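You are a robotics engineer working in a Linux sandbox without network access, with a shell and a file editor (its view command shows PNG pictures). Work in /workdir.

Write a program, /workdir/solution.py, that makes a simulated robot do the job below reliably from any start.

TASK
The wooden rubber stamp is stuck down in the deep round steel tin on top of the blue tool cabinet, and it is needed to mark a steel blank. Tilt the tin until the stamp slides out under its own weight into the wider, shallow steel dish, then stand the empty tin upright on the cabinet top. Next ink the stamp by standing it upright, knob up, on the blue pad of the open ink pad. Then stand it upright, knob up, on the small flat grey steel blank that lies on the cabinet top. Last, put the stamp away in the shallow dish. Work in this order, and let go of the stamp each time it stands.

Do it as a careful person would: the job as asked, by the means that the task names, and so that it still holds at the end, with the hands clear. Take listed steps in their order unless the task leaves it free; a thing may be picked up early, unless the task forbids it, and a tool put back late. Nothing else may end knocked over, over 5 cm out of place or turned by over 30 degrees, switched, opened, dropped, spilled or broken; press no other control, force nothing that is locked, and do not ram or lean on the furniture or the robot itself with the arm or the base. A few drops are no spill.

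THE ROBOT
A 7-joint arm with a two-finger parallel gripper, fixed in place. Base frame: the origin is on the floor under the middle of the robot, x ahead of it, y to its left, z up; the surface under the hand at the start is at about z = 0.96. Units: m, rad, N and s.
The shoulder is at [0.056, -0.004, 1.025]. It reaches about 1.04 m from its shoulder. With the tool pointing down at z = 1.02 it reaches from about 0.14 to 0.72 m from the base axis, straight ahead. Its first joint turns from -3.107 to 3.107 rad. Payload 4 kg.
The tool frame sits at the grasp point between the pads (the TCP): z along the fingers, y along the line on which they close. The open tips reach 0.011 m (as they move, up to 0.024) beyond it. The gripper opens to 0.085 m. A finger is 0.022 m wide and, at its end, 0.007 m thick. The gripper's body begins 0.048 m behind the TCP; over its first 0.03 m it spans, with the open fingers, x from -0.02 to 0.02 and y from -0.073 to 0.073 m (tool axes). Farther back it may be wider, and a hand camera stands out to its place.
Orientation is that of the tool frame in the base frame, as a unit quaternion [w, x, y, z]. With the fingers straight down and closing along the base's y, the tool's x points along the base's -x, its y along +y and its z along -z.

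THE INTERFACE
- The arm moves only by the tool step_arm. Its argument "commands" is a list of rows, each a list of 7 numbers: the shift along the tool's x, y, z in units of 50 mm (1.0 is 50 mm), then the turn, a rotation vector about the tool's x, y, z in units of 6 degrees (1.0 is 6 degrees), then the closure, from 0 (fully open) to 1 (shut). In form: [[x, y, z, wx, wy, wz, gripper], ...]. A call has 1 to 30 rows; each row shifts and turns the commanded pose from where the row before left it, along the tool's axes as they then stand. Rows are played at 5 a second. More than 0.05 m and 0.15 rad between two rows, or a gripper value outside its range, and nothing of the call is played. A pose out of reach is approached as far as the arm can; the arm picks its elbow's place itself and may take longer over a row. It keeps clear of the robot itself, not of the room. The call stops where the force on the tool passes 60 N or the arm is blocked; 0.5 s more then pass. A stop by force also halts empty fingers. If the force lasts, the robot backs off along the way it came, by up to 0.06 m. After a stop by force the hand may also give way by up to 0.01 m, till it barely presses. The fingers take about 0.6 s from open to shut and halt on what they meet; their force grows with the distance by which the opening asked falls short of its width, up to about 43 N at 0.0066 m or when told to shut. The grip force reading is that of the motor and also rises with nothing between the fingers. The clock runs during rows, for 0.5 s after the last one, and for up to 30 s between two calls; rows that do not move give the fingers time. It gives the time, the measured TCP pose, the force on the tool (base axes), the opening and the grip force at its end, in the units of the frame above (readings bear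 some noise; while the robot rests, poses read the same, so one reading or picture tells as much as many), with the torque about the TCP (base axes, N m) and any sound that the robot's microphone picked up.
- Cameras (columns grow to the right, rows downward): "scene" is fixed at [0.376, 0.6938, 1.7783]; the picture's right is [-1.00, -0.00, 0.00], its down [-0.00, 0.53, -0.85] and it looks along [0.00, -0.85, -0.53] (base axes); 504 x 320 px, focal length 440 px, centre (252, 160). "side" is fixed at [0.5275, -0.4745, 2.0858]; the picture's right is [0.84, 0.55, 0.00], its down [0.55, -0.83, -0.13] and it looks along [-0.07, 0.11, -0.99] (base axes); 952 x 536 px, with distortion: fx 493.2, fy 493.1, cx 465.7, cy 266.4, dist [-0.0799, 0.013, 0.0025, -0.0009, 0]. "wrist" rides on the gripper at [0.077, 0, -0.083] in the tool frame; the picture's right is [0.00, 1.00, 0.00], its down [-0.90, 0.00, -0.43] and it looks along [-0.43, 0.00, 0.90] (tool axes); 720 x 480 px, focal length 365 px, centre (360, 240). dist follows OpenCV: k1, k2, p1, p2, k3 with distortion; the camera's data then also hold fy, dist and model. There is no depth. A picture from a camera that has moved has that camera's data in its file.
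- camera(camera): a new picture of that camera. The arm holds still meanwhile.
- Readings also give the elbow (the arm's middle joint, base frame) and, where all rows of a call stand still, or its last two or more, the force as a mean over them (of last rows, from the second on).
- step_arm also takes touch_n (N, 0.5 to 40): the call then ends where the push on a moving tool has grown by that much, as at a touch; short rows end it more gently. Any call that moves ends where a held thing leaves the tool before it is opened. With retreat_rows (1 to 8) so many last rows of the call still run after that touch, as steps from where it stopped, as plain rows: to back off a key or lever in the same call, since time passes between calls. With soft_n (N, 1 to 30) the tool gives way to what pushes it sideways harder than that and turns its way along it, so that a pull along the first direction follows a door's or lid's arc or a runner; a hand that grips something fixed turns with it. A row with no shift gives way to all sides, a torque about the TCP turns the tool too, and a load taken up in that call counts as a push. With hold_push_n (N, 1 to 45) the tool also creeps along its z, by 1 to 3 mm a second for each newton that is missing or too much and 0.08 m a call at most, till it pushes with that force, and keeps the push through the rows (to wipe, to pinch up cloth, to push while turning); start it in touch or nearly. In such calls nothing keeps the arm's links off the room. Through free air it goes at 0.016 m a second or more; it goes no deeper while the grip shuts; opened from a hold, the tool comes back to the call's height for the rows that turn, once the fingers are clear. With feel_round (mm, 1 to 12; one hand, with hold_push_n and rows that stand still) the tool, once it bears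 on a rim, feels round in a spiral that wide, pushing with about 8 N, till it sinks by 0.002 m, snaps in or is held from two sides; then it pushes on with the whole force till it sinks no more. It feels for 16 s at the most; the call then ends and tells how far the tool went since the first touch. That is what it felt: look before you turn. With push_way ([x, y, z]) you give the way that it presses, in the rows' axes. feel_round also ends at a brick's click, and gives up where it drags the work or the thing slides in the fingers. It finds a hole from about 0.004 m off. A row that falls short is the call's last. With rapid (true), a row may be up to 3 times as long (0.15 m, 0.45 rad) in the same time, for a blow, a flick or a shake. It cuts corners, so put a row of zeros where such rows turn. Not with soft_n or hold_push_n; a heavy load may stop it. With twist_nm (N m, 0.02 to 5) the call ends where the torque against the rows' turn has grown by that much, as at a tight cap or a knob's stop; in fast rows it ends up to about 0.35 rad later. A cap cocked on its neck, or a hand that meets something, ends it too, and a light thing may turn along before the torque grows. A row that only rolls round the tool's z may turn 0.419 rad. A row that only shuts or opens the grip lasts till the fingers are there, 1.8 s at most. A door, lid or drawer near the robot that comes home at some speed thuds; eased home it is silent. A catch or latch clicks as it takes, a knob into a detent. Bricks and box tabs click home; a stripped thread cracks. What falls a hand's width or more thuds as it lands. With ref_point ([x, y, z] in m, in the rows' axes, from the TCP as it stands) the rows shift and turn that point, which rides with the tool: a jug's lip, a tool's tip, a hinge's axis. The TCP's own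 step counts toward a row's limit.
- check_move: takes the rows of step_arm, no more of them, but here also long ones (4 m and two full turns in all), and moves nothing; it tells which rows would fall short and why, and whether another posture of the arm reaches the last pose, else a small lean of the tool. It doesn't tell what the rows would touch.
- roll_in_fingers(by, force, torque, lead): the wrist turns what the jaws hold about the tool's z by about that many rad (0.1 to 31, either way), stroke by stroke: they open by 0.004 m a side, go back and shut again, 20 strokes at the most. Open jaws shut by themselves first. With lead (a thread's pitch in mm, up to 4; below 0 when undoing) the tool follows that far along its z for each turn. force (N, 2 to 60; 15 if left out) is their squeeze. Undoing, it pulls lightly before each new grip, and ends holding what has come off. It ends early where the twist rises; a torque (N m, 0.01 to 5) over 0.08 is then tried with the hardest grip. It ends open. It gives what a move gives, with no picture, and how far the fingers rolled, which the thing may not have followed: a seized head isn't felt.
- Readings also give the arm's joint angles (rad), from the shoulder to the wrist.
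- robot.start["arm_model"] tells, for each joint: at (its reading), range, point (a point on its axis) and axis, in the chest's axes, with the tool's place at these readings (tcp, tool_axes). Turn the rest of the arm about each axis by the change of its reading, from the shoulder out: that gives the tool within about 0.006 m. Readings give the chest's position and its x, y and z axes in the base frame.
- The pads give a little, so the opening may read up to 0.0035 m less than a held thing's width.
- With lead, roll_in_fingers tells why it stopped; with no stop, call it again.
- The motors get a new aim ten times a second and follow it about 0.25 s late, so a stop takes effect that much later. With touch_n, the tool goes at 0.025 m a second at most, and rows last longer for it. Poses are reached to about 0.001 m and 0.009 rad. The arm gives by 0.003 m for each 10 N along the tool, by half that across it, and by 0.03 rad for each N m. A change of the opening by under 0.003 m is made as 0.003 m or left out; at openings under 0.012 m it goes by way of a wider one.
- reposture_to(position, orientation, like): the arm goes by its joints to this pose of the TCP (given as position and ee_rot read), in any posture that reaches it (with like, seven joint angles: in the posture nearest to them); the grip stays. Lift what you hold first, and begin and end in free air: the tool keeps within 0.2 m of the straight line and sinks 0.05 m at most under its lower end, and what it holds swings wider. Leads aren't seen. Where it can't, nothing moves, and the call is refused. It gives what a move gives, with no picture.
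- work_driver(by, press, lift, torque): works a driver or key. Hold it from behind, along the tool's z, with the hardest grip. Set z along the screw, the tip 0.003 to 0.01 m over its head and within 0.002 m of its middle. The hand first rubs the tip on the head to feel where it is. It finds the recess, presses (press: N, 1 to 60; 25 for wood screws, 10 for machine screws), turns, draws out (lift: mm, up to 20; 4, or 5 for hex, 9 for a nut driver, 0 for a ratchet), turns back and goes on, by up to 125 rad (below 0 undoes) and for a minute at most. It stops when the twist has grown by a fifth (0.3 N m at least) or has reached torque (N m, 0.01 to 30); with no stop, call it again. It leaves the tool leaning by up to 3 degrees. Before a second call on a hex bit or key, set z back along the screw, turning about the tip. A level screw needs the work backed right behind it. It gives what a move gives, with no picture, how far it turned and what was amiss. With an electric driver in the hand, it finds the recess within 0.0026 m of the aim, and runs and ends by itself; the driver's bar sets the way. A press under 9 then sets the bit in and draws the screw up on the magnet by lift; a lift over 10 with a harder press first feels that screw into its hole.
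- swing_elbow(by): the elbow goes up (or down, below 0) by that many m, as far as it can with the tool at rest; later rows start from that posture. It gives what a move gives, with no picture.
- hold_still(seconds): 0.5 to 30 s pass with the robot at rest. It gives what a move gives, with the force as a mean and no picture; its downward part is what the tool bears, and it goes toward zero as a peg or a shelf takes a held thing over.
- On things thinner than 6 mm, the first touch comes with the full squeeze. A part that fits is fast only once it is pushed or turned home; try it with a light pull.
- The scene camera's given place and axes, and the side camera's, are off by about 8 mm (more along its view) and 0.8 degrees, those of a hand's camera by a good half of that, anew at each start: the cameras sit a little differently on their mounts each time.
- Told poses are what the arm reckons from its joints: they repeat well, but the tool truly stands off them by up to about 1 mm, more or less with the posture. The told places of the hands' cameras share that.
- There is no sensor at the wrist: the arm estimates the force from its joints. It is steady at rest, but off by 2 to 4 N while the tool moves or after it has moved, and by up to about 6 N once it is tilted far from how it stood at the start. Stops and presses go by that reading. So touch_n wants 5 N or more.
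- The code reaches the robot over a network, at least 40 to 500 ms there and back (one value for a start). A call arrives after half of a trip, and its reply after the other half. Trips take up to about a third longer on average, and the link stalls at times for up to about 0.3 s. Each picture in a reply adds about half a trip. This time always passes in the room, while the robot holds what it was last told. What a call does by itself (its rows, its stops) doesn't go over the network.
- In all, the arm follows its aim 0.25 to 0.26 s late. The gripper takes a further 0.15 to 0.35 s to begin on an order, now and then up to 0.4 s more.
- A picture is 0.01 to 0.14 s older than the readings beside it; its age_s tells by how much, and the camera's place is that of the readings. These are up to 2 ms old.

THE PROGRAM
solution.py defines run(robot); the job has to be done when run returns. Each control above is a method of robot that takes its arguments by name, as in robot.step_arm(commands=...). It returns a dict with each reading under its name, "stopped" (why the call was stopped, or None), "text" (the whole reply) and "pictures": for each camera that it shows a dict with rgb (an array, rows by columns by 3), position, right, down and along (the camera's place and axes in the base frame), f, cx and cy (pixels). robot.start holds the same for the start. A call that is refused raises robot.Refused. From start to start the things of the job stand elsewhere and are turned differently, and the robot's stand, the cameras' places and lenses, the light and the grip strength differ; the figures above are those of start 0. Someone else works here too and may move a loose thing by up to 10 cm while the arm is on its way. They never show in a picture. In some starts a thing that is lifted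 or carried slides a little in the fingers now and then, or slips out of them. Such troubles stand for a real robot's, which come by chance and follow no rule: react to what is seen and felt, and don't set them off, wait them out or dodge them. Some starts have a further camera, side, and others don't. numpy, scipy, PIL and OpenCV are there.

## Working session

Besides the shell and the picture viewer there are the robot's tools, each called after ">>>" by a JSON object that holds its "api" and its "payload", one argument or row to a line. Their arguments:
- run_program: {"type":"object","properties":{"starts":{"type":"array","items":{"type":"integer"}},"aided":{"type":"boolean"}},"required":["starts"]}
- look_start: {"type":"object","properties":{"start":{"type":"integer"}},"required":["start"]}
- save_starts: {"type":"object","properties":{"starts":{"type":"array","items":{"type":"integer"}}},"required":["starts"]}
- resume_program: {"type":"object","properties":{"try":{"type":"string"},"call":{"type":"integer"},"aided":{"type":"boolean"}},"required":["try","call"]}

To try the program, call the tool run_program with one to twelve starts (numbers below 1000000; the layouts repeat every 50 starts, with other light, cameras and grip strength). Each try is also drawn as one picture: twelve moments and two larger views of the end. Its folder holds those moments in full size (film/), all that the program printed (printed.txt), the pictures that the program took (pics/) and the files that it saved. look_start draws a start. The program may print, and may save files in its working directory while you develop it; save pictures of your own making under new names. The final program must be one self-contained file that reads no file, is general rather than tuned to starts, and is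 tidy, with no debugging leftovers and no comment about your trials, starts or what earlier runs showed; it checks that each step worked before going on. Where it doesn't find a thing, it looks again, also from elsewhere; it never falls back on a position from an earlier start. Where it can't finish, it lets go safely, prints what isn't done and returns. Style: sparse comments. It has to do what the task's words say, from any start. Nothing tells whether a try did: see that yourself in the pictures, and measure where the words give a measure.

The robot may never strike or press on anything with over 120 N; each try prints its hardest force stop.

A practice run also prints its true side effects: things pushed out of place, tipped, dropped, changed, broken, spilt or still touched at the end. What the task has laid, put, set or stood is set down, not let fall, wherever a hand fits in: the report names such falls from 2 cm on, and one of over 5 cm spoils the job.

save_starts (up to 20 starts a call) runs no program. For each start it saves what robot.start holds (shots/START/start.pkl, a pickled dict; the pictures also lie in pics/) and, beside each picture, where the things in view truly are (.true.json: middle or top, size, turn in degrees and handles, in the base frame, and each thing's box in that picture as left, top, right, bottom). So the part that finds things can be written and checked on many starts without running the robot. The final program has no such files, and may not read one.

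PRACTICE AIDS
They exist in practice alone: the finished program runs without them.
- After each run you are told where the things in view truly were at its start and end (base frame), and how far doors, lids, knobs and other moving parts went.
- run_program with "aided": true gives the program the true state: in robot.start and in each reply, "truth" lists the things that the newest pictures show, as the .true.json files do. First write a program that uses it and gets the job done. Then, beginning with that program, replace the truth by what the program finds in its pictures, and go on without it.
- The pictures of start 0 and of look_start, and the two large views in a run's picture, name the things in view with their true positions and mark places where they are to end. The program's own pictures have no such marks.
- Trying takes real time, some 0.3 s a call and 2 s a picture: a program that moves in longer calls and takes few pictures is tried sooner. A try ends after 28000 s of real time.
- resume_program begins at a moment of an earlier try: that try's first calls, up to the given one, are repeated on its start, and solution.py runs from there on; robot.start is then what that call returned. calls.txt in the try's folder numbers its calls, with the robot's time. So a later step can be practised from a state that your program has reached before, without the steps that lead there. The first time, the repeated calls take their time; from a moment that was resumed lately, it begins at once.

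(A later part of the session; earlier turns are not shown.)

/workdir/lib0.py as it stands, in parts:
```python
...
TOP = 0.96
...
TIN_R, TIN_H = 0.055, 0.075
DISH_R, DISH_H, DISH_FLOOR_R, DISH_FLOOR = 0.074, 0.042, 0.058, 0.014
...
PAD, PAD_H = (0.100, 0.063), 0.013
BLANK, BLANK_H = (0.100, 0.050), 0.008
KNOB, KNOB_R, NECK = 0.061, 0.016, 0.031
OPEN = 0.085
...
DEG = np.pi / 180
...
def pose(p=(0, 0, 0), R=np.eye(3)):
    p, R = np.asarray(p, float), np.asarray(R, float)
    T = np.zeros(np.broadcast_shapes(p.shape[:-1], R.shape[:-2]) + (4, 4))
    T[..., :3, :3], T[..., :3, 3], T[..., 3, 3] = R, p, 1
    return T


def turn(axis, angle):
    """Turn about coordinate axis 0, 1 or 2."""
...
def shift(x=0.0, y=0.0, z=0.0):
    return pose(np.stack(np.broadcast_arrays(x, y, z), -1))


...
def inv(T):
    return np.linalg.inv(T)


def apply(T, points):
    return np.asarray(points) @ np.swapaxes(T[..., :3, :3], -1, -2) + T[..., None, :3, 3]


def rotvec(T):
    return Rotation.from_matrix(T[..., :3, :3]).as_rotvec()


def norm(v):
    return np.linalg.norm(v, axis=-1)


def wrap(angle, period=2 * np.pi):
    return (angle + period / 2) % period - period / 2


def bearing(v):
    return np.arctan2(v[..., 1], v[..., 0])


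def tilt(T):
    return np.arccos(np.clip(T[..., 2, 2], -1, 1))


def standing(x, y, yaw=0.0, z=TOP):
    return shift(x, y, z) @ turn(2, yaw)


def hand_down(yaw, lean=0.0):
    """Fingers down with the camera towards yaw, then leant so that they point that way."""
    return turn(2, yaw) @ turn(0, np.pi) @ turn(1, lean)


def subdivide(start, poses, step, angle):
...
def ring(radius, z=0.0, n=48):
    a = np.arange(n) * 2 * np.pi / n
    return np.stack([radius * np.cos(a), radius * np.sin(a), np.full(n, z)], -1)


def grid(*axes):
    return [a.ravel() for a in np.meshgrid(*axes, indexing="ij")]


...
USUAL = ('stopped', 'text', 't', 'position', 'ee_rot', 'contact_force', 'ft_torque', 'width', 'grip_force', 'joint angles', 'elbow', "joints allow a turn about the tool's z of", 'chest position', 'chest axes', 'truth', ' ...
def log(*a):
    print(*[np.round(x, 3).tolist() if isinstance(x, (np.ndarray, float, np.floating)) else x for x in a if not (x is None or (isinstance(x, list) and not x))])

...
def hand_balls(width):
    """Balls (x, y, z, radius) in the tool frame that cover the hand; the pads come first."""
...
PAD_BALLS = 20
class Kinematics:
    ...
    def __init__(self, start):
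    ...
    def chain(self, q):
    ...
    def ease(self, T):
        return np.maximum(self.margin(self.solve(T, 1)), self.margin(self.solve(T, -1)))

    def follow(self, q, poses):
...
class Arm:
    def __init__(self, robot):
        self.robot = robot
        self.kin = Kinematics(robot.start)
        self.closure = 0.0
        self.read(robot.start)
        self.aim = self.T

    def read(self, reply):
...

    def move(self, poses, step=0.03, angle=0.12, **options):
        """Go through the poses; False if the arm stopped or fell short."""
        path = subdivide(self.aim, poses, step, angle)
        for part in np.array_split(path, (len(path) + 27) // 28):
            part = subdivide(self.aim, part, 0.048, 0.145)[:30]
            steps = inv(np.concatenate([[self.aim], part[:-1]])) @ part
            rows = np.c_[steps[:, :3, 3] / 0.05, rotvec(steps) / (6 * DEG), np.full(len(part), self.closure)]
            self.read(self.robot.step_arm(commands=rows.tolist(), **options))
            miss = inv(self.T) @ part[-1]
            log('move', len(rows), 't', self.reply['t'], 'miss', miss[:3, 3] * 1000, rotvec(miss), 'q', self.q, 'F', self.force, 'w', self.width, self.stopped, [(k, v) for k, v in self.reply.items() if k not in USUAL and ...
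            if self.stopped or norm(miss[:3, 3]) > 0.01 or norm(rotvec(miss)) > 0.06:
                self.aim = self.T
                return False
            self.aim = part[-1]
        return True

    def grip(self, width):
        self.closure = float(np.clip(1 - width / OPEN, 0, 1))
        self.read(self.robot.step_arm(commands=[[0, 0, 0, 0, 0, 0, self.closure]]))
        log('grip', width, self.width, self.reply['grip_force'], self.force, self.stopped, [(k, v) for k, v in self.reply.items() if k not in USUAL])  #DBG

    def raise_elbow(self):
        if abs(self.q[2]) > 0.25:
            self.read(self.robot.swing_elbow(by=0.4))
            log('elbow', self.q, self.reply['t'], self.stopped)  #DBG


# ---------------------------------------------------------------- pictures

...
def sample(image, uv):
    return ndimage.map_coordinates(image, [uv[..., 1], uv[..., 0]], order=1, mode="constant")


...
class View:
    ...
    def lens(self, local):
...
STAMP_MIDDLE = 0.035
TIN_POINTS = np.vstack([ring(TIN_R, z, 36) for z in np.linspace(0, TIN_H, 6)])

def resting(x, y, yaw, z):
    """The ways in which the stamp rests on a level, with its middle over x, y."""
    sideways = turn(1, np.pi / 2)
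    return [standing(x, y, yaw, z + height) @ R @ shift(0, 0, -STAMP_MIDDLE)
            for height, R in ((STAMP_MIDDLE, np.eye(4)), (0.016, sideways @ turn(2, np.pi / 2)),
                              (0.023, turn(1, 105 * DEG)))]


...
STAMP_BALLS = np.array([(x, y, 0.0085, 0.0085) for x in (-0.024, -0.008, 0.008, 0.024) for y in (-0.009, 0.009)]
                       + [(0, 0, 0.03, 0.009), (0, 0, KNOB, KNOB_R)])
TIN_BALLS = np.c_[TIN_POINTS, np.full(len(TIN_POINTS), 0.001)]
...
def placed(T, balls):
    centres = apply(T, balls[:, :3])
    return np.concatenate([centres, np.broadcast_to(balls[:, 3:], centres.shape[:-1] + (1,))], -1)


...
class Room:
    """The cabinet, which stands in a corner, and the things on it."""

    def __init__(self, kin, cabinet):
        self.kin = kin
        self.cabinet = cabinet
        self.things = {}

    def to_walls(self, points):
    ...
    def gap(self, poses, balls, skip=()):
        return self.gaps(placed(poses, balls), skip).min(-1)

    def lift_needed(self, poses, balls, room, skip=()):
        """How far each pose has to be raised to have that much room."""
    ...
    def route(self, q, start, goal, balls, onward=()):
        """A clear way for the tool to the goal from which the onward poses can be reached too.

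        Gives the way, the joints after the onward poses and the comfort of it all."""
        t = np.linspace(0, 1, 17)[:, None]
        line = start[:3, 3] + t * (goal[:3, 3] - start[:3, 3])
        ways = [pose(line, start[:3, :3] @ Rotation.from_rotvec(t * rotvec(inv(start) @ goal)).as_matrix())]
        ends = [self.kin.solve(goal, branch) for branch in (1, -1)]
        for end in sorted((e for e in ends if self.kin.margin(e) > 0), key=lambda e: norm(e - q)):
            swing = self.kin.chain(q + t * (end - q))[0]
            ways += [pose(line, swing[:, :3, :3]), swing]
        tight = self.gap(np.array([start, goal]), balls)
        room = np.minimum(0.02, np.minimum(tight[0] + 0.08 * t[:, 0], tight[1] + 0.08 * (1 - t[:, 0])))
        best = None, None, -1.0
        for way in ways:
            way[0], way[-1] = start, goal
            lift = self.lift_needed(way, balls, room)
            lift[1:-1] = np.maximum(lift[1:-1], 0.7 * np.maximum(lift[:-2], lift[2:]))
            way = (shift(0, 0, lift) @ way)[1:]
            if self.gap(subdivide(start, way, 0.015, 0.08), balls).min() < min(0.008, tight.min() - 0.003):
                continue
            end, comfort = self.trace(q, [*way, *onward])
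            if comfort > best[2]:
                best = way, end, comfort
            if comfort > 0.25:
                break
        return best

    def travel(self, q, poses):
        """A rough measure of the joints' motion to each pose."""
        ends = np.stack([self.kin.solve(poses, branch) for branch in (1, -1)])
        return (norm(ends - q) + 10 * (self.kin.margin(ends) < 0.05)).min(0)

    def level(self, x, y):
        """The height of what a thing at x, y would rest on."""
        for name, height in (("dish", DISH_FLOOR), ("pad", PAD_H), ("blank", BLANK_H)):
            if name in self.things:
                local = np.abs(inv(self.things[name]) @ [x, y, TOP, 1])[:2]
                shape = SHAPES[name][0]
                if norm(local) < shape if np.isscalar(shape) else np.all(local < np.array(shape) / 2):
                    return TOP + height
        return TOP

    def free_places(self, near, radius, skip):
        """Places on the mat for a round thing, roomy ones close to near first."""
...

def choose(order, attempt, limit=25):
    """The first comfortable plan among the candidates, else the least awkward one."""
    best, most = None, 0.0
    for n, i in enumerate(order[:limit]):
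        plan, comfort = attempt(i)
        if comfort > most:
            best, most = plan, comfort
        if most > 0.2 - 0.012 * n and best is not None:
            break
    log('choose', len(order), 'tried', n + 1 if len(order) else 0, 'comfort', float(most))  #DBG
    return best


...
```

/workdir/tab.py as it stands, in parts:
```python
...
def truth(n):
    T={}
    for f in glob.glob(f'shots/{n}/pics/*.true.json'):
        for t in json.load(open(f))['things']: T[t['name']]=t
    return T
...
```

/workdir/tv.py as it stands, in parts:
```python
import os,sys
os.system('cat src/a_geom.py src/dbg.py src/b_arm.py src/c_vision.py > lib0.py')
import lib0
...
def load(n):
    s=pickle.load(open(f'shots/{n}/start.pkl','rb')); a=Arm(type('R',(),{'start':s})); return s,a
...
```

View /workdir/v/m1.png

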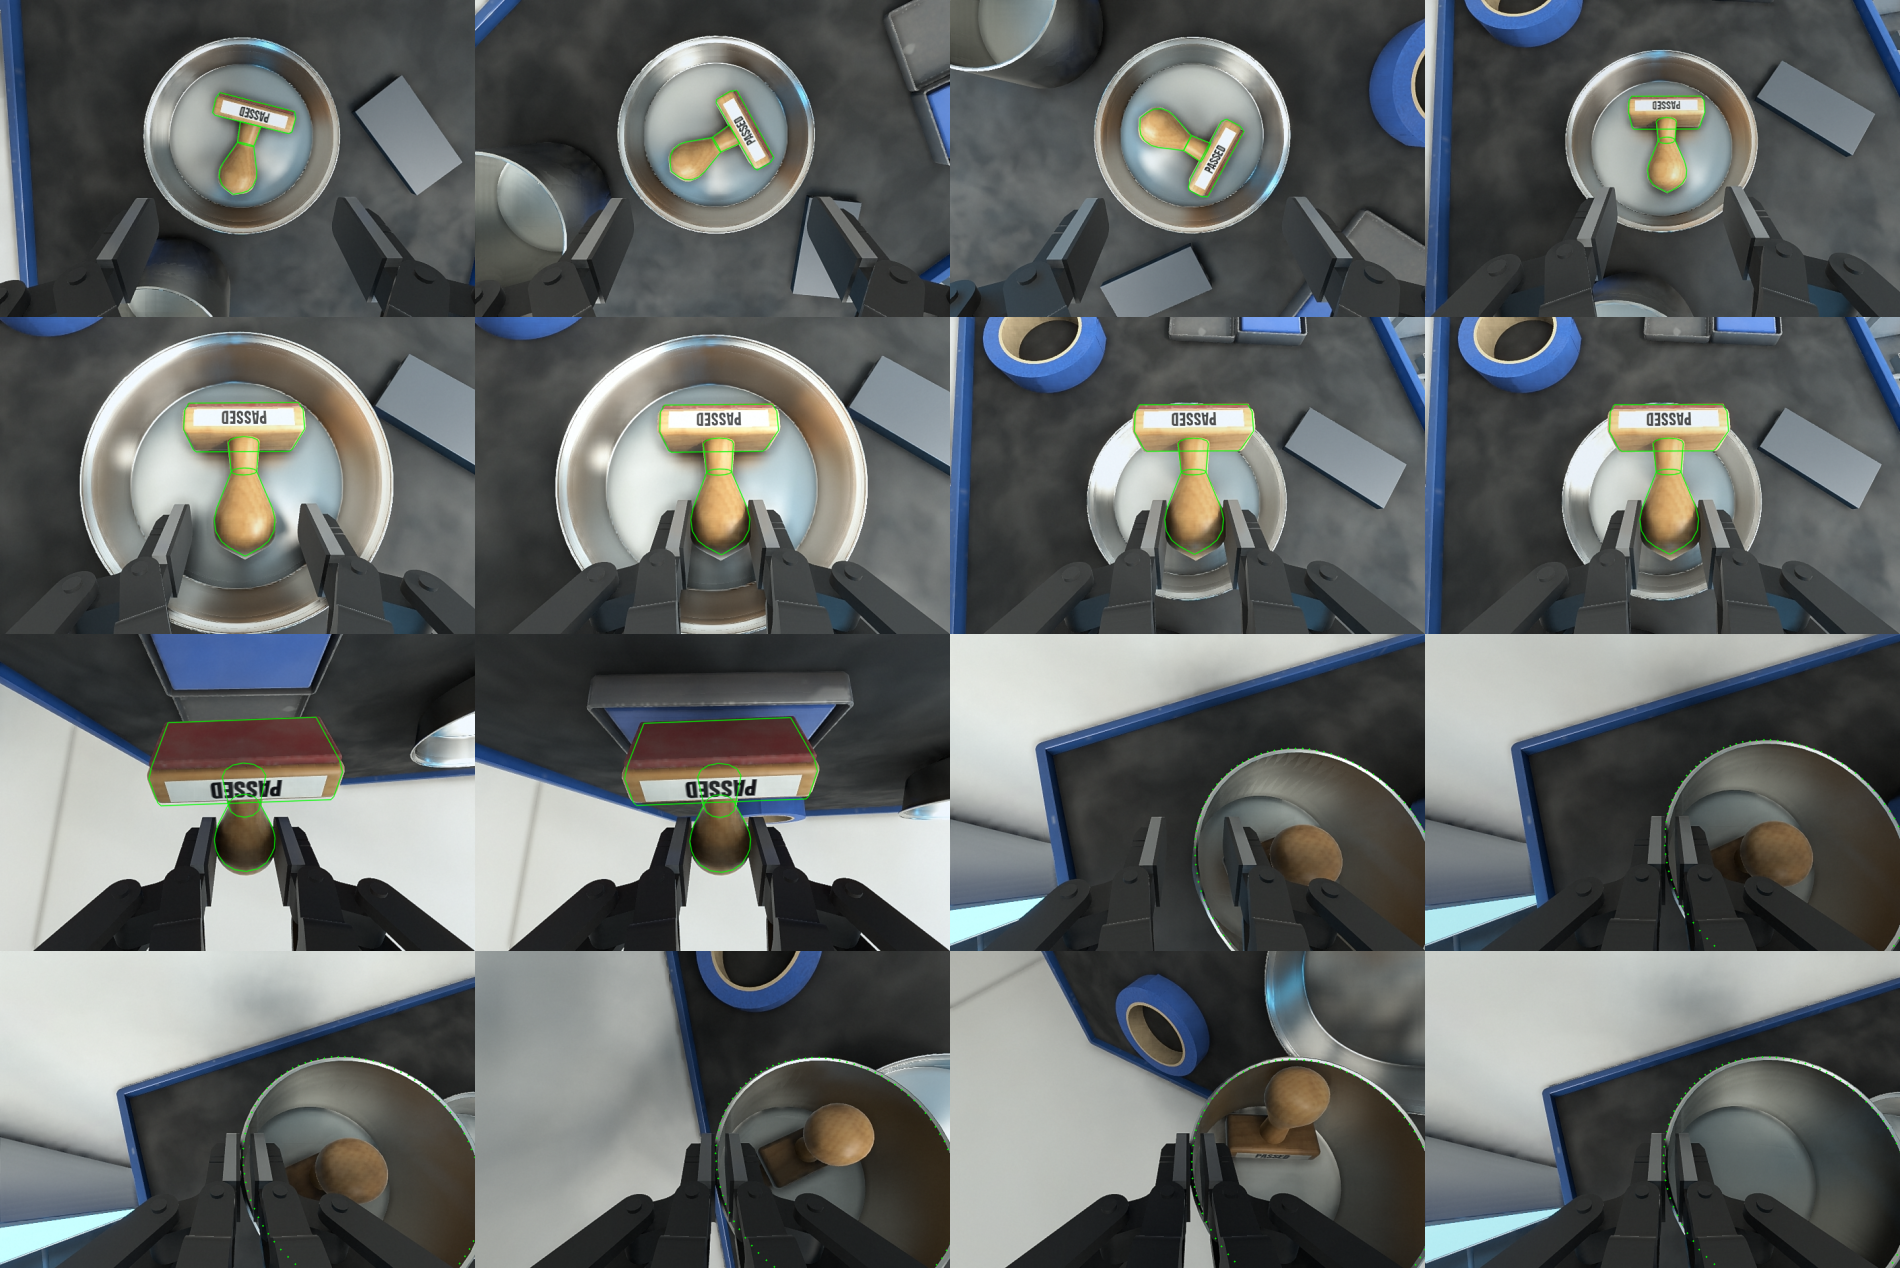

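```bash
cd /workdir
python3 - <<'E'
import re
p='src/b_arm.py'; s=open(p).read()
s=s.replace('''        self.read(robot.start)
        self.aim = self.T
''','''        self.read(robot.start)
''')
old=s[s.index('    def move(self'):]
new='''    def move(self, poses, step=0.03, angle=0.12, **options):
        """Go through the poses; False if the arm stopped or fell short."""
        path = subdivide(self.T, poses, step, angle)
        for part in np.array_split(path, (len(path) + 27) // 28):
            part = subdivide(self.T, part, 0.048, 0.145)[:30]
            steps = inv(np.concatenate([[self.T], part[:-1]])) @ part
            rows = np.c_[steps[:, :3, 3] / 0.05, rotvec(steps) / (6 * DEG), np.full(len(part), self.closure)]
            pred = self.kin.follow(self.q, part)[-1]  #DBG
            self.read(self.robot.step_arm(commands=rows.tolist(), **options))
            miss = inv(self.T) @ part[-1]
            log('  move', len(rows), 't', self.reply['t'], 'at', self.T[:3, 3], 'miss', round(norm(miss[:3, 3]) * 1000, 1), norm(rotvec(miss)), 'q', np.round(self.q, 2), 'dq', round(np.abs(pred - self.q).max(), 2), 'F', self.force, 'w', self.width, self.stopped, [(k, v) for k, v in self.reply.items() if k not in USUAL and 'stopped' not in k])  #DBG
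            if self.stopped or norm(miss[:3, 3]) > 0.012 or norm(rotvec(miss)) > 0.08:
                return False
        return True

    def grip(self, width):
        self.closure = float(np.clip(1 - width / OPEN, 0, 1))
        self.read(self.robot.step_arm(commands=[[0, 0, 0, 0, 0, 0, self.closure]]))
        log('  grip', width, self.width, self.reply['grip_force'], self.force, self.stopped, [(k, v) for k, v in self.reply.items() if k not in USUAL])  #DBG

    def reposture(self, T, q):
        x, y, z, w = Rotation.from_matrix(T[:3, :3]).as_quat()
        try:
            self.read(self.robot.reposture_to(position=T[:3, 3].tolist(), orientation=[w, x, y, z], like=q.tolist()))
        except self.robot.Refused as refusal:
            print("the arm keeps its posture:", refusal)
        log('  reposture', q, self.q, self.reply['t'], self.stopped)  #DBG
'''
s=s.replace(old,new); open(p,'w').write(s)

p='src/d_fit.py'; s=open(p).read()
s=s.replace("np.linspace(0, TIN_H, 6)","np.linspace(0, TIN_H, 9)"); open(p,'w').write(s)

p='src/e_room.py'; s=open(p).read()
s=s.replace('''        t = np.linspace(0, 1, 17)[:, None]
        line''','''        length = norm(goal[:3, 3] - start[:3, 3]) / 0.03 + min(self.travel(q, goal), 4.0) / 0.25
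        t = np.linspace(0, 1, 4 + int(length))[:, None]
        line''')
s=s.replace('''        room = np.minimum(0.02, np.minimum(tight[0] + 0.08 * t[:, 0], tight[1] + 0.08 * (1 - t[:, 0])))
''','''        steps = 0.01 * np.arange(len(t))
        room = np.minimum(0.02, np.minimum(tight[0] + steps, tight[1] + steps[::-1]))
''')
i=s.index('def choose('); s=s[:i].rstrip()+'\n'
open(p,'w').write(s)
E
cat > src/e_plan.py <<'E'


# ---------------------------------------------------------------- plans

PINCH_OPENING, KNOB_OPENING = 0.03, 0.052
LOADS = {"tin": TIN_BALLS, "stamp": STAMP_BALLS}
YAWS = np.arange(0, 360, 15) * DEG
POUR_FROM = 8


def choose(cost, attempt, limit=30):
    """The first comfortable plan among the cheapest candidates, else the least awkward one."""
    best, most, n = None, 0.0, 0
    for n, i in enumerate(np.argsort(cost)[:limit]):
        if cost[i] == np.inf:
            break
        plan, comfort = attempt(i)
        if comfort > most:
            best, most = plan, comfort
        if best is not None and most > 0.2 - 0.015 * n:
            break
    log('  choose', attempt.__qualname__.split('.')[0], int(np.isfinite(cost).sum()), 'tried', n + 1, 'comfort', float(most), 'cost', float(np.min(cost, initial=np.inf)))  #DBG
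    return best


def strain(value, least, enough):
    """No cost from enough on, 1 at least, and ruled out below that."""
    return np.where(value < least, np.inf, np.square(np.maximum(enough - value, 0) / (enough - least)))


def raised(T, height):
    return shift(0, 0, height) @ T


def with_load(width, name=None, held=None):
    balls = hand_balls(width)
    return balls if name is None else np.vstack([balls, placed(held, LOADS[name])])


def hand_cost(room, poses, width, skip=()):
    """How tight and how awkward these poses are for the hand."""
    cost = strain(np.minimum(room.kin.ease(poses), room.kin.ease(raised(poses, 0.05))), 0.03, 0.4)
    able = np.isfinite(cost)
    gaps = room.gaps(placed(poses[able], hand_balls(width)), skip)
    cost[able] += strain(gaps[:, :PAD_BALLS].min(-1), 0.001, 0.006) + strain(gaps[:, PAD_BALLS:].min(-1), 0.004, 0.02)
    return cost


def plan_look(room, arm, balls, view, point, radius, distance, like=None):
    """A way to a pose that has the circle about the point in sight; with like, only its heading may change."""
    if like is None:
        turned = hand_down(*grid(YAWS, [0.1, 0.43, 0.7]))
    else:
        turned = turn(2, YAWS) @ pose(R=like[:3, :3])
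    mount = inv(view.hand) @ view.T
    i, x, y, far = grid(np.arange(len(turned)), np.linspace(-0.5, 0.5, 5), np.linspace(-0.45, 0.15, 5), [1.0, 1.3])
    rays = np.c_[x, y, 1 + 0 * x] / np.sqrt(1 + x * x + y * y)[:, None]
    cameras = turned[i] @ mount
    sight = (cameras[:, :3, :3] @ rays[..., None])[..., 0]
    cameras[:, :3, 3] = point - distance * far[:, None] * sight
    poses = cameras @ inv(mount)
    circle = point + np.vstack([ring(radius, n=16), ring(radius / 2, n=8)])
    seen = sample(view.free, view.lens(apply(inv(cameras), circle))).mean(-1)
    cost = (4 * (1 - seen) + 2 * (1 + sight[:, 2]) + (1 - rays[:, 2]) + 0.6 * (far - 1)
            + 0.1 * room.travel(arm.q, poses) + 0.5 * strain(room.kin.ease(poses), 0.03, 0.5))
    cost[np.argsort(cost)[400:]] = np.inf
    able = np.isfinite(cost)
    cost[able] += strain(room.gap(poses[able], balls), 0.012, 0.025)

    def attempt(i):
        way, _, comfort = room.route(arm.q, arm.T, poses[i], balls)
        return way, comfort
    return choose(cost, attempt)


def pinch(side, at):
    """The hand on the tin's wall, in the tin's frame."""
    return turn(2, at) @ shift(TIN_R - 0.003, 0, TIN_H) @ hand_down(side * np.pi / 2, 45 * DEG) @ shift(0, 0, -0.004)


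def pour_poses(room, held, steepest):
    """Tool poses from upright to the steepest tilt, for every lip and every heading of the hand."""
    grip = inv(held)
    side = np.sign(np.cross(grip[:3, 3], grip[:3, 2])[2])
    lip, heading = grid(np.array([115, 125, 135]) * DEG, YAWS)
    grips = (turn(2, -bearing(grip[:3, 3]) - side * lip) @ grip)[:, None]
    tilts = np.r_[np.linspace(0, 80, POUR_FROM + 1), np.linspace(88, steepest, 11)]
    yaw = heading[:, None] - bearing((turn(1, np.minimum(tilts, 100) * DEG) @ grips)[..., :3, 2])
    tipped = turn(2, yaw) @ turn(1, tilts * DEG)
    back = np.interp(tilts, [110, 128], [0.03, 0.044])
    height = np.interp(tilts, [80, 92, 110, 125], [0.066, 0.048, 0.032, 0.026])
    lips = room.things["dish"][:3, 3] + np.stack(np.broadcast_arrays(
        -back * np.cos(yaw[:, -1:]), -back * np.sin(yaw[:, -1:]), height), -1)
    tins = pose(lips) @ tipped @ shift(-TIN_R, 0, -TIN_H)
    middle = tins[:, POUR_FROM:POUR_FROM + 1] @ shift(0, 0, TIN_H / 2)
    tins[:, :POUR_FROM] = pose(middle[..., :3, 3]) @ tipped[:, :POUR_FROM] @ shift(0, 0, -TIN_H / 2)
    poses = tins @ grips
    low = room.gap(poses[:, [-6, -1]], hand_balls(0.0), ["tin"]).min(-1)
    cost = strain(room.kin.ease(poses).min(-1), 0.0, 0.45) + 2 * strain(low, -0.02, 0.016)
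    return poses, cost + np.abs(lip - 125 * DEG)


def clear_pour(room, poses, held):
    """The pouring poses, raised just enough to touch nothing."""
    balls = np.vstack([hand_balls(0.0) + [0, 0, 0, 0.005], placed(held, TIN_BALLS)])
    lift = room.lift_needed(poses, balls, np.where(np.arange(len(poses)) < POUR_FROM, 0.014, 0.005), ["tin"])
    lift[:POUR_FROM] = np.maximum(lift, 0.9 * np.roll(lift, -1))[:POUR_FROM]
    return raised(poses, lift), lift[-6:].max()


def plan_pour(room, q, start, held, steepest):
    """The way to the dish and the pouring poses."""
    poses, cost = pour_poses(room, held, steepest)

    def attempt(i):
        path, lift = clear_pour(room, poses[i], held)
        way, _, comfort = room.route(q, start, path[0], with_load(0.0, "tin", held), path[1:])
        return (way, path), min(comfort, 10 * (0.04 - lift))
    return choose(cost + 0.1 * room.travel(q, poses[:, 0]), attempt)


def plan_pinch(room, arm):
    """The way to above the tin and a grasp from which it can be poured."""
    tin, ahead = room.things["tin"], room.without("tin")
    grasps, pours, costs = [], [], []
    for side in (-1, 1):
        poses, cost = pour_poses(ahead, inv(pinch(side, 0.0)), 128)
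        hands = tin @ pinch(side, YAWS)
        apart = np.abs(wrap(bearing(hands[:, None, :3, 2]) - bearing(poses[:, 0, :3, 2])))
        pairs = (hand_cost(room, hands, PINCH_OPENING, ["tin"]) + 0.1 * room.travel(arm.q, hands))[:, None] + cost
        for j, i in enumerate((pairs + 0.3 * apart).argmin(0)):
            grasps.append(hands[i]), pours.append(poses[j]), costs.append(pairs[i, j] + 0.3 * apart[i, j])

    def attempt(i):
        grasp, held = grasps[i], inv(grasps[i]) @ tin
        lifted = raised(grasp, 0.03)
        way, q, comfort = room.route(arm.q, arm.T, raised(grasp, 0.07), hand_balls(OPEN), [grasp, lifted])
        if comfort > 0:
            path, lift = clear_pour(ahead, pours[i], held)
            onward = ahead.route(q, lifted, path[0], with_load(0.0, "tin", held), path[1:])[2]
            comfort = min(comfort, onward, 10 * (0.04 - lift))
        return (way, grasp), comfort
    return choose(np.array(costs), attempt, 50)


def plan_set_down(room, q, start, name, held, width, goals, costs):
    """The way to above one of the goals, and the tool's pose there."""
    poses = goals @ inv(held)

    def attempt(i):
        way, _, comfort = room.route(q, start, raised(poses[i], 0.035), with_load(width, name, held), [poses[i]])
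        return (way, poses[i]), comfort
    return choose(costs + hand_cost(room, poses, width) + 0.1 * room.travel(q, poses), attempt)


def standing_goals(room, name):
    """Upright poses of the stamp in the middle of a thing, and their costs."""
    if name == "dish":
        yaws, costs = YAWS, 0 * YAWS
    else:
        off, half = grid(np.array([-24, -12, 0, 12, 24] if name == "pad" else [-8, 0, 8]), [0, 180])
        yaws, costs = (off + half) * DEG, 0.8 * np.square(off / off.max())
    return room.things[name] @ shift(0, 0, LEVELS[name]) @ turn(2, yaws), costs


def lying_goals(room, stamp):
    """The stamp as it lies, but amid the dish with the knob towards the robot."""
    dish = room.things["dish"][:3, 3]
    yaws = bearing(room.kin.shoulder - dish) + np.arange(-90, 91, 30) * DEG
    kind = resting(dish[0], dish[1], yaws, TOP + DISH_FLOOR)[1 if abs(stamp[2, 0]) < 0.7 else 2]
    return np.concatenate([kind, kind @ turn(2, np.pi)]), np.tile(0.2 * np.abs(np.arange(-3, 4)), 2)


def plan_pick(room, arm, goals, costs, height=KNOB):
    """The way to above the stamp, a grasp at that height of its handle, and the goal that the grasp suits."""
    stamp, ahead = room.things["stamp"], room.without("stamp")
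    roll, lean = grid(YAWS, np.arange(-105, 106, 7.5) * DEG)
    grasps = stamp @ shift(0, 0, height) @ hand_down(roll, lean) @ shift(0, 0, -0.012)
    if tilt(stamp) > 30 * DEG:
        grasps = raised(grasps, 0.004)
    cost = hand_cost(room, grasps, KNOB_OPENING) + 0.1 * room.travel(arm.q, grasps)
    cost += strain(-grasps[:, 2, 2], 0.3, 0.9) + 0.3 * np.square(np.sin(roll)) + 0.2 * np.square(lean - 0.15)
    able = np.flatnonzero(np.isfinite(cost))
    g, k = grid(able, np.arange(len(goals)))
    puts = goals[k] @ inv(stamp) @ grasps[g]
    total = cost[g] + costs[k] + strain(-puts[:, 2, 2], 0.3, 0.9) + strain(room.kin.ease(puts), 0.03, 0.4)
    total += 0.15 * norm(rotvec(inv(grasps[g]) @ puts)) if len(g) else 0
    total[np.argsort(total)[1500:]] = np.inf
    able = np.isfinite(total)
    total[able] += hand_cost(ahead, puts[able], KNOB_OPENING)

    def attempt(i):
        grasp, held = grasps[g[i]], inv(grasps[g[i]]) @ stamp
        lifted = raised(grasp, 0.04)
        way, q, comfort = room.route(arm.q, arm.T, raised(grasp, 0.05), hand_balls(arm.width), [grasp, lifted])
        if comfort > 0:
            balls = with_load(0.03, "stamp", held)
            comfort = min(comfort, ahead.route(q, lifted, raised(puts[i], 0.035), balls, [puts[i]])[2])
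        return (way, grasp, goals[k[i]]), comfort
    return choose(total, attempt, 40)
E
python3 - <<'E'
p='/workdir/src/e_room.py'; s=open(p).read()
s=s.replace('''    def __init__(self, kin, cabinet):
        self.kin = kin
        self.cabinet = cabinet
        self.things = {}
''','''    def __init__(self, kin, cabinet, things=()):
        self.kin = kin
        self.cabinet = cabinet
        self.things = dict(things)

    def without(self, name):
        return Room(self.kin, self.cabinet, {k: T for k, T in self.things.items() if k != name})
''')
s=s.replace('''for name, height in (("dish", DISH_FLOOR), ("pad", PAD_H), ("blank", BLANK_H)):''','for name, height in LEVELS.items():')
s=s.replace('''MAST =''','''LEVELS = {"dish": DISH_FLOOR, "pad": PAD_H, "blank": BLANK_H}
MAST =''')
open(p,'w').write(s)
E
cat > build.sh <<'E'
#!/bin/bash
cd /workdir
if [ "$1" = final ]; then cat src/a_geom.py src/b_arm.py src/c_vision.py src/d_fit.py src/e_room.py src/e_plan.py src/f_job.py | grep -v '#DBG' > solution.py
else cat src/a_geom.py src/dbg.py src/b_arm.py src/c_vision.py src/d_fit.py src/e_room.py src/e_plan.py src/f_job.py > lib0.py; [ "$1" = lib ] || cp lib0.py solution.py; fi
python3 -m py_compile solution.py lib0.py
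E
./build.sh lib
cat > tp.py <<'E'
import sys
import lib0
from lib0 import *
from tab import truth
NM={'tape':'masking tape','pad':'ink pad','dish':'steel parts dish','tin':'scrap tin','blank':'short steel blank'}
L=[]
lib0.log=lambda *a:L.append(a)
def last():
    a=L[-1]; return f"[{a[2]}/{a[4]} c{a[6]:.2f} k{a[8]:.1f}]"
def world(n):
    s=pickle.load(open(f'shots/{n}/start.pkl','rb')); a=Arm(type('R',(),{'start':s})); Tr=truth(n)
    c=Tr['tool cabinet top']; cab=standing(*c['top'][:2],c['yaw']*DEG)
    room=Room(a.kin,cab)
    for k,v in NM.items():
        if v in Tr:
            t=Tr[v]; T=standing(*t['centre'][:2],t['yaw']*DEG)
            if k=='pad': T=T@shift(0,-0.036,0)
            room.things[k]=T
    view=View(s['pictures']['wrist'],None,a.T)
    return a,room,view
def go(a,path):
    a.q=a.kin.follow(a.q,list(path))[-1]; a.T=a.kin.chain(a.q)[0]
def sim(n):
    t0=time.time()
    a,room,view=world(n); out=f'{n}:'
    def look(p,r,d):
        way=plan_look(room,a,hand_balls(OPEN),view,p,r,d); 
        if way is None: return ' LOOKFAIL'
        go(a,way); return ''
    out+=look(room.cabinet[:3,3],0.24,0.48)
    out+=look(room.things['tin'][:3,3]+[0,0,.075],0.1,0.25)
    p=plan_pinch(room,a); out+=' pinch'+last()
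    if p is None: return out+' FAIL'
    way,grasp=p; go(a,[*way,grasp,raised(grasp,.03)]); tin=room.things.pop('tin'); held=inv(grasp)@tin
    p=plan_pour(room,a.q,a.T,held,128); out+=' pour'+last()
    if p is None: return out+' FAIL'
    way,path=p; go(a,[*way,*path]); end=path[-1]@held; pd=bearing(end[:3,2])
    lip=[apply(P@held,ring(TIN_R,TIN_H))[:,2].min()-TOP for P in path[[-6,-1]]]
    out+=f' lip{lip[0]*1000:.0f},{lip[1]*1000:.0f} dir{wrap(pd-bearing(room.things["dish"][:3,3]))/DEG:.0f}'
    go(a,raised(path[::-1],.03))
    pl=room.free_places(tin[:3,3],TIN_R,['tin'])[:1]
    goals=pose(pl[0])@turn(2,YAWS)
    p=plan_set_down(room,a.q,a.T,'tin',held,PINCH_OPENING,goals,0*YAWS); out+=' set'+last()
    if p is None: return out+' FAIL'
    go(a,[*p[0],p[1],raised(p[1],.06)]); room.things['tin']=p[1]@held
    d=room.things['dish'][:3,3]; rng=np.random.default_rng(n)
    off=rng.uniform(-0.005,0.015); pd+=rng.normal()*.2
    room.things['stamp']=resting(d[0]+off*np.cos(pd),d[1]+off*np.sin(pd),pd,TOP+DISH_FLOOR)[1]
    a.width=KNOB_OPENING
    for name in ('pad','blank','dish'):
        for k in range(4):
            S=room.things['stamp']
            out+=look(apply(S,[[0,0,.035]])[0],0.08,0.22)
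            p=plan_pick(room,a,*standing_goals(room,name)); out+=f' | {name}'+last(); done=p is not None
            if p is None: p=plan_pick(room,a,*standing_goals(room,'dish')); out+=' VIA'+last()
            if p is None: p=plan_pick(room,a,*lying_goals(room,S)); out+=' LAY'+last()
            if p is None: return out+' FAIL'
            way,grasp,goal=p; go(a,[*way,grasp,raised(grasp,.04)]); held=inv(grasp)@room.things.pop('stamp')
            put=goal@inv(held)
            out+=f' {180-tilt(grasp)/DEG:.0f}>{180-tilt(put)/DEG:.0f}'+('u' if put[2,0]<0 else '')
            p=plan_set_down(room,a.q,a.T,'stamp',held,KNOB_OPENING,goal[None],np.zeros(1))
            if p is None: return out+' SETFAIL'
            go(a,[*p[0],p[1],raised(p[1],.06)]); room.things['stamp']=goal
            if done: break
    return out+f' q3={a.q[2]:.2f} {time.time()-t0:.0f}s'
if __name__=='__main__':
    from multiprocessing import Pool
    ns=[int(x) for x in sys.argv[1:]] or range(50)
    with Pool(2) as P:
        for o in P.imap(sim,ns): print(o,flush=True)
E
OMP_NUM_THREADS=1 OPENBLAS_NUM_THREADS=1 timeout 550 python3 tp.py 0 1 2 3 4 5
```

```text
0: pinch[19/5 c0.30 k0.8] pour[9/4 c0.30 k0.7] lip36,34 dir131 set[13/1 c0.49 k0.2] | pad[19/1 c0.39 k2.2] 30>60u | blank[855/1 c0.23 k0.4] 22>22 | dish[1237/1 c0.22 k0.3] 15>15u q3=1.01 5s
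1: pinch[49/1 c0.32 k0.6] pour[27/1 c0.32 k0.6] lip36,34 dir-126 set[13/1 c0.48 k0.1] | pad[16/1 c0.26 k2.5] 38>52u | blank[671/1 c0.36 k0.3] 15>15 | dish[1403/4 c0.16 k0.3] 8>8u q3=1.35 2s
2: pinch[69/1 c0.32 k0.6] pour[33/1 c0.29 k0.5] lip36,34 dir78 set[14/1 c0.51 k0.1] | pad[10/1 c0.23 k1.8] 22>68 | blank[1094/1 c0.46 k0.3] 8>8 | dish[1477/1 c0.39 k0.1] 15>15 q3=-0.47 1s
3: pinch[19/3 c0.32 k0.7] pour[11/1 c0.32 k0.6] lip36,34 dir-117 set[12/1 c0.56 k0.1] | pad[13/2 c0.25 k1.9] 38>52u | blank[412/1 c0.36 k0.1] 22>22 | dish[1212/1 c0.38 k0.1] 22>22 q3=0.68 3s
4: pinch[62/1 c0.32 k0.6] pour[30/1 c0.32 k0.6] lip36,34 dir90 set[15/1 c0.52 k0.1] | pad[15/1 c0.57 k2.2] 30>60u | blank[1435/1 c0.36 k0.2] 15>15 | dish[1472/1 c0.38 k0.1] 15>15 q3=0.46 1s
5: pinch[11/5 c0.21 k0.7] pour[6/1 c0.21 k0.8] lip36,38 dir-111 set[12/1 c0.58 k0.1] | pad[30/1 c0.37 k1.9] 30>60u | blank[1377/1 c0.47 k0.3] 8>8 | dish[1158/1 c0.42 k0.2] 30>30 q3=0.56 3s
```

```bash
cd /workdir; export OMP_NUM_THREADS=1 OPENBLAS_NUM_THREADS=1; timeout 570 python3 tp.py $(seq 6 49)
```

```text
6: pinch[67/1 c0.32 k0.6] pour[32/1 c0.32 k0.5] lip36,34 dir-117 set[14/1 c0.50 k0.1] | pad[22/1 c0.26 k2.0] 30>60 | blank[1275/1 c0.37 k0.3] 0>0 | dish[1473/1 c0.37 k0.1] 0>0 q3=0.11 1s
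7: pinch[69/2 c0.19 k0.7] pour[35/2 c0.20 k0.8] lip36,38 dir-108 set[13/1 c0.40 k0.3] | pad[27/1 c0.33 k2.0] 30>60 | blank[874/1 c0.43 k0.4] 15>15 | dish[1482/1 c0.41 k0.2] 8>8u q3=-0.56 3s
8: pinch[11/12 c0.00 k0.7] FAIL
9: pinch[33/1 c0.32 k0.6] pour[15/1 c0.23 k0.5] lip36,34 dir80 set[13/1 c0.54 k0.1] | pad[12/1 c0.21 k2.4] 30>60u | blank[633/1 c0.37 k0.2] 15>15 | dish[1362/1 c0.43 k0.1] 22>22 q3=-0.03 1s
10: pinch[25/1 c0.25 k0.6] pour[11/1 c0.32 k0.5] lip36,34 dir104 set[14/1 c0.40 k0.1] | pad[0/1 c0.00 kinf] VIA[0/1 c0.00 kinf] LAY[68/1 c0.33 k1.4] 8>8 | pad[15/1 c0.40 k1.8] 30>60u | blank[1409/1 c0.44 k0.2] 15>15 | dish[1107/1 c0.48 k0.2] 15>15 q3=-0.86 2s
11: pinch[22/23 c0.00 k0.7] FAIL
12: pinch[25/13 c0.32 k0.7] pour[11/3 c0.32 k0.7] lip36,34 dir135 set[14/1 c0.40 k0.2] | pad[20/1 c0.57 k1.9] 30>60u | blank[341/1 c0.50 k0.4] 30>30 | dish[1157/1 c0.37 k0.3] 15>15 q3=0.83 9s
13: pinch[11/1 c0.23 k0.6] pour[5/1 c0.23 k0.6] lip36,34 dir108 set[13/1 c0.55 k0.1] | pad[0/1 c0.00 kinf] VIA[0/1 c0.00 kinf] LAY[36/1 c0.55 k3.4] 17>17 | pad[20/1 c0.39 k2.0] 30>60u | blank[1381/1 c0.45 k0.1] 8>8 | dish[1151/1 c0.32 k0.2] 15>15 q3=2.13 2s
14: pinch[0/1 c0.00 kinf] FAIL
15: pinch[7/8 c0.08 k0.9] pour[4/5 c0.08 k0.8] lip36,34 dir106 set[13/1 c0.54 k0.1] | pad[16/1 c0.56 k2.0] 30>60u | blank[604/1 c0.35 k0.3] 15>15 | dish[1219/1 c0.54 k0.2] 30>30 q3=-0.61 5s
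16: pinch[24/2 c0.30 k0.7] pour[13/1 c0.30 k0.6] lip36,34 dir-108 set[13/1 c0.47 k0.1] | pad[26/2 c0.19 k1.8] 30>60u | blank[516/1 c0.48 k0.2] 22>22 | dish[1157/1 c0.38 k0.2] 8>8 q3=1.24 2s
17: pinch[37/1 c0.23 k0.6] pour[16/1 c0.23 k0.6] lip36,34 dir100 set[15/1 c0.44 k0.2] | pad[28/3 c0.43 k2.1] 30>60u | blank[1062/1 c0.44 k0.3] 15>15 | dish[1386/1 c0.41 k0.2] 8>8u q3=0.93 2s
18: pinch[66/5 c0.16 k0.7] pour[33/4 c0.16 k0.8] lip36,39 dir-126 set[12/1 c0.48 k0.1] | pad[18/1 c0.24 k2.0] 22>68u | blank[428/1 c0.46 k0.3] 22>22 | dish[1473/1 c0.61 k0.1] 15>15 q3=0.60 4s
19: pinch[12/1 c0.32 k0.7] pour[5/1 c0.29 k0.5] lip36,34 dir98 set[13/1 c0.52 k0.1] | pad[16/1 c0.53 k1.8] 30>60u | blank[544/1 c0.31 k0.4] 22>22 | dish[1306/1 c0.30 k0.3] 15>15 q3=-1.13 2s
20: pinch[46/1 c0.32 k0.6] pour[21/1 c0.32 k0.5] lip36,34 dir91 set[14/1 c0.50 k0.1] | pad[25/1 c0.35 k1.8] 30>60u | blank[1406/1 c0.44 k0.2] 15>15 | dish[1395/1 c0.30 k0.1] 8>8 q3=-0.64 1s
21: pinch[24/1 c0.32 k0.7] pour[11/2 c0.31 k0.5] lip36,34 dir104 set[13/1 c0.53 k0.1] | pad[14/1 c0.30 k2.0] 30>60u | blank[690/1 c0.22 k0.2] 22>22 | dish[1154/2 c0.23 k0.2] 22>22 q3=-0.82 2s
22: pinch[61/5 c0.14 k0.7] pour[32/2 c0.19 k0.8] lip36,38 dir-111 set[12/1 c0.37 k0.3] | pad[30/1 c0.23 k1.9] 30>60 | blank[1367/5 c0.20 k0.5] 22>22 | dish[1453/2 c0.21 k0.2] 22>22 q3=1.16 5s
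23: pinch[1/2 c0.00 k1.8] FAIL
24: pinch[64/1 c0.29 k0.6] pour[31/1 c0.29 k0.6] lip36,34 dir85 set[14/3 c0.61 k0.1] | pad[12/1 c0.34 k1.7] 30>60u | blank[797/1 c0.46 k0.2] 15>15 | dish[1472/1 c0.21 k0.1] 15>15 q3=0.31 2s
25: pinch[70/1 c0.32 k0.7] pour[34/1 c0.31 k0.6] lip36,34 dir88 set[15/1 c0.61 k0.1] | pad[17/1 c0.38 k2.0] 30>60u | blank[1129/1 c0.60 k0.3] 15>15 | dish[1478/1 c0.45 k0.1] 15>15 q3=-0.15 1s
26: pinch[0/1 c0.00 kinf] FAIL
27: pinch[66/4 c0.28 k0.7] pour[33/3 c0.28 k0.7] lip36,38 dir-124 set[13/1 c0.40 k0.1] | pad[30/1 c0.51 k2.0] 30>60u | blank[856/1 c0.39 k0.3] 15>15 | dish[1447/2 c0.19 k0.1] 15>15 q3=1.98 4s
28: pinch[19/2 c0.20 k0.6] pour[10/2 c0.20 k0.6] lip36,34 dir-93 set[12/1 c0.44 k0.1] | pad[0/1 c0.00 kinf] VIA[0/1 c0.00 kinf] LAY[59/7 c0.13 k2.1] 15>15 | pad[0/1 c0.00 kinf] VIA[0/1 c0.00 kinf] LAY[85/11 c0.06 k2.1] 0>0u | pad[12/3 c0.26 k1.9] 38>52u | blank[656/1 c0.24 k0.4] 30>30 | dish[1303/1 c0.58 k0.2] 15>15 q3=-0.69 6s
29: pinch[61/6 c0.17 k0.7] pour[32/5 c0.17 k0.6] lip36,38 dir-107 set[13/1 c0.63 k0.2] | pad[38/1 c0.46 k1.6] 30>60 | blank[453/1 c0.32 k0.5] 30>30u | dish[1465/1 c0.40 k0.1] 8>8 q3=-0.55 5s
30: pinch[32/2 c0.32 k0.6] pour[14/1 c0.31 k0.5] lip36,34 dir90 set[14/1 c0.51 k0.1] | pad[18/1 c0.59 k1.6] 30>60u | blank[884/1 c0.58 k0.2] 15>15 | dish[1368/1 c0.61 k0.1] 15>15 q3=-0.59 2s
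31: pinch[63/1 c0.30 k0.6] pour[34/1 c0.32 k0.5] lip36,34 dir-106 set[14/1 c0.44 k0.1] | pad[22/1 c0.29 k2.3] 30>60u | blank[1400/1 c0.22 k0.3] 0>0 | dish[1455/1 c0.39 k0.1] 15>15 q3=0.49 1s
32: pinch[50/1 c0.23 k0.6] pour[27/1 c0.23 k0.6] lip36,34 dir-118 set[13/1 c0.38 k0.1] | pad[30/2 c0.44 k1.6] 30>60u | blank[828/1 c0.54 k0.2] 15>15 | dish[1433/1 c0.44 k0.2] 8>8 q3=0.90 2s
33: pinch[24/4 c0.32 k0.7] pour[11/4 c0.32 k0.7] lip36,34 dir134 set[14/1 c0.54 k0.2] | pad[20/1 c0.34 k2.3] 30>60u | blank[1181/2 c0.33 k0.4] 0>0u | dish[1156/1 c0.54 k0.2] 15>15 q3=0.88 4s
34: pinch[52/1 c0.32 k0.5] pour[25/1 c0.32 k0.6] lip36,34 dir80 set[15/1 c0.50 k0.1] | pad[37/1 c0.32 k1.7] 30>60 | blank[1308/3 c0.18 k0.3] 8>8 | dish[1498/1 c0.42 k0.3] 0>0 q3=1.02 2s
35: pinch[54/2 c0.25 k0.7] pour[27/1 c0.25 k0.6] lip36,34 dir86 set[15/1 c0.35 k0.2] | pad[26/1 c0.21 k1.8] 30>60u | blank[1390/2 c0.19 k0.4] 30>30 | dish[1492/4 c0.16 k0.1] 15>15 q3=1.80 4s
36: pinch[63/1 c0.32 k0.6] pour[33/1 c0.32 k0.5] lip36,34 dir-116 set[12/1 c0.51 k0.1] | pad[30/1 c0.40 k1.7] 30>60u | blank[517/1 c0.55 k0.4] 30>30 | dish[1473/1 c0.55 k0.1] 22>22 q3=0.20 1s
37: pinch[30/1 c0.28 k0.6] pour[14/2 c0.28 k0.5] lip36,34 dir95 set[13/1 c0.62 k0.1] | pad[5/2 c0.37 k2.9] 30>60u | blank[360/1 c0.36 k0.3] 30>30 | dish[1349/1 c0.59 k0.1] 15>15 q3=0.41 2s
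38: pinch[55/1 c0.28 k0.7] pour[27/1 c0.28 k0.8] lip36,38 dir-101 set[13/1 c0.43 k0.2] | pad[30/4 c0.29 k2.0] 30>60u | blank[1229/1 c0.38 k0.3] 8>8 | dish[1496/1 c0.21 k0.3] 0>0u q3=1.09 2s
39: pinch[40/1 c0.27 k0.6] pour[17/1 c0.27 k0.6] lip36,34 dir91 set[14/1 c0.62 k0.1] | pad[20/1 c0.56 k2.0] 22>68u | blank[510/1 c0.42 k0.3] 22>22 | dish[1392/1 c0.49 k0.1] 8>8u q3=-0.28 1s
40: pinch[8/7 c0.12 k0.8] pour[4/5 c0.12 k0.8] lip36,34 dir97 set[13/1 c0.62 k0.1] | pad[0/1 c0.00 kinf] VIA[0/1 c0.00 kinf] LAY[34/1 c0.48 k2.9] 15>15u | pad[20/1 c0.60 k1.8] 30>60u | blank[714/1 c0.41 k0.3] 22>22 | dish[1157/1 c0.38 k0.1] 22>22 q3=0.29 6s
41: pinch[51/7 c0.12 k0.8] pour[26/6 c0.20 k0.7] lip36,38 dir72 set[12/1 c0.35 k0.2] | pad[16/1 c0.21 k3.3] 38>52 | blank[1350/1 c0.43 k0.4] 22>22 | dish[1500/1 c0.41 k0.1] 8>8 q3=0.05 9s
42: pinch[10/11 c0.00 k0.8] FAIL
43: pinch[70/1 c0.25 k0.6] pour[36/1 c0.25 k0.6] lip36,34 dir-118 set[13/1 c0.40 k0.1] | pad[30/1 c0.35 k1.9] 30>60u | blank[619/1 c0.26 k0.5] 22>22 | dish[1472/2 c0.19 k0.3] 15>15 q3=2.42 2s
44: pinch[11/4 c0.18 k0.7] pour[5/4 c0.18 k0.7] lip36,34 dir136 set[14/15 c0.00 k0.3] FAIL
45: pinch[10/4 c0.17 k0.8] pour[5/4 c0.17 k0.7] lip36,34 dir-109 set[12/13 c0.00 k0.3] FAIL
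46: pinch[63/3 c0.19 k0.7] pour[30/3 c0.19 k0.8] lip36,34 dir113 set[15/1 c0.36 k0.3] | pad[15/1 c0.20 k2.5] 30>60u | blank[869/1 c0.32 k0.6] 15>15 | dish[1473/1 c0.46 k0.3] 0>0u q3=1.02 4s
47: pinch[27/1 c0.24 k0.8] pour[13/1 c0.21 k0.8] lip36,34 dir92 set[14/1 c0.42 k0.3] | pad[19/1 c0.37 k2.2] 30>60u | blank[806/1 c0.47 k0.3] 22>22 | dish[1073/1 c0.46 k0.1] 15>15 q3=0.59 2s
48: pinch[69/9 c0.25 k0.7] pour[33/1 c0.27 k0.8] lip36,38 dir-141 set[10/1 c0.61 k0.1] | pad[34/1 c0.26 k1.9] 30>60u | blank[1184/1 c0.47 k0.3] 8>8 | dish[1484/1 c0.49 k0.2] 8>8 q3=1.03 6s
49: pinch[8/9 c0.00 k0.9] FAIL
```

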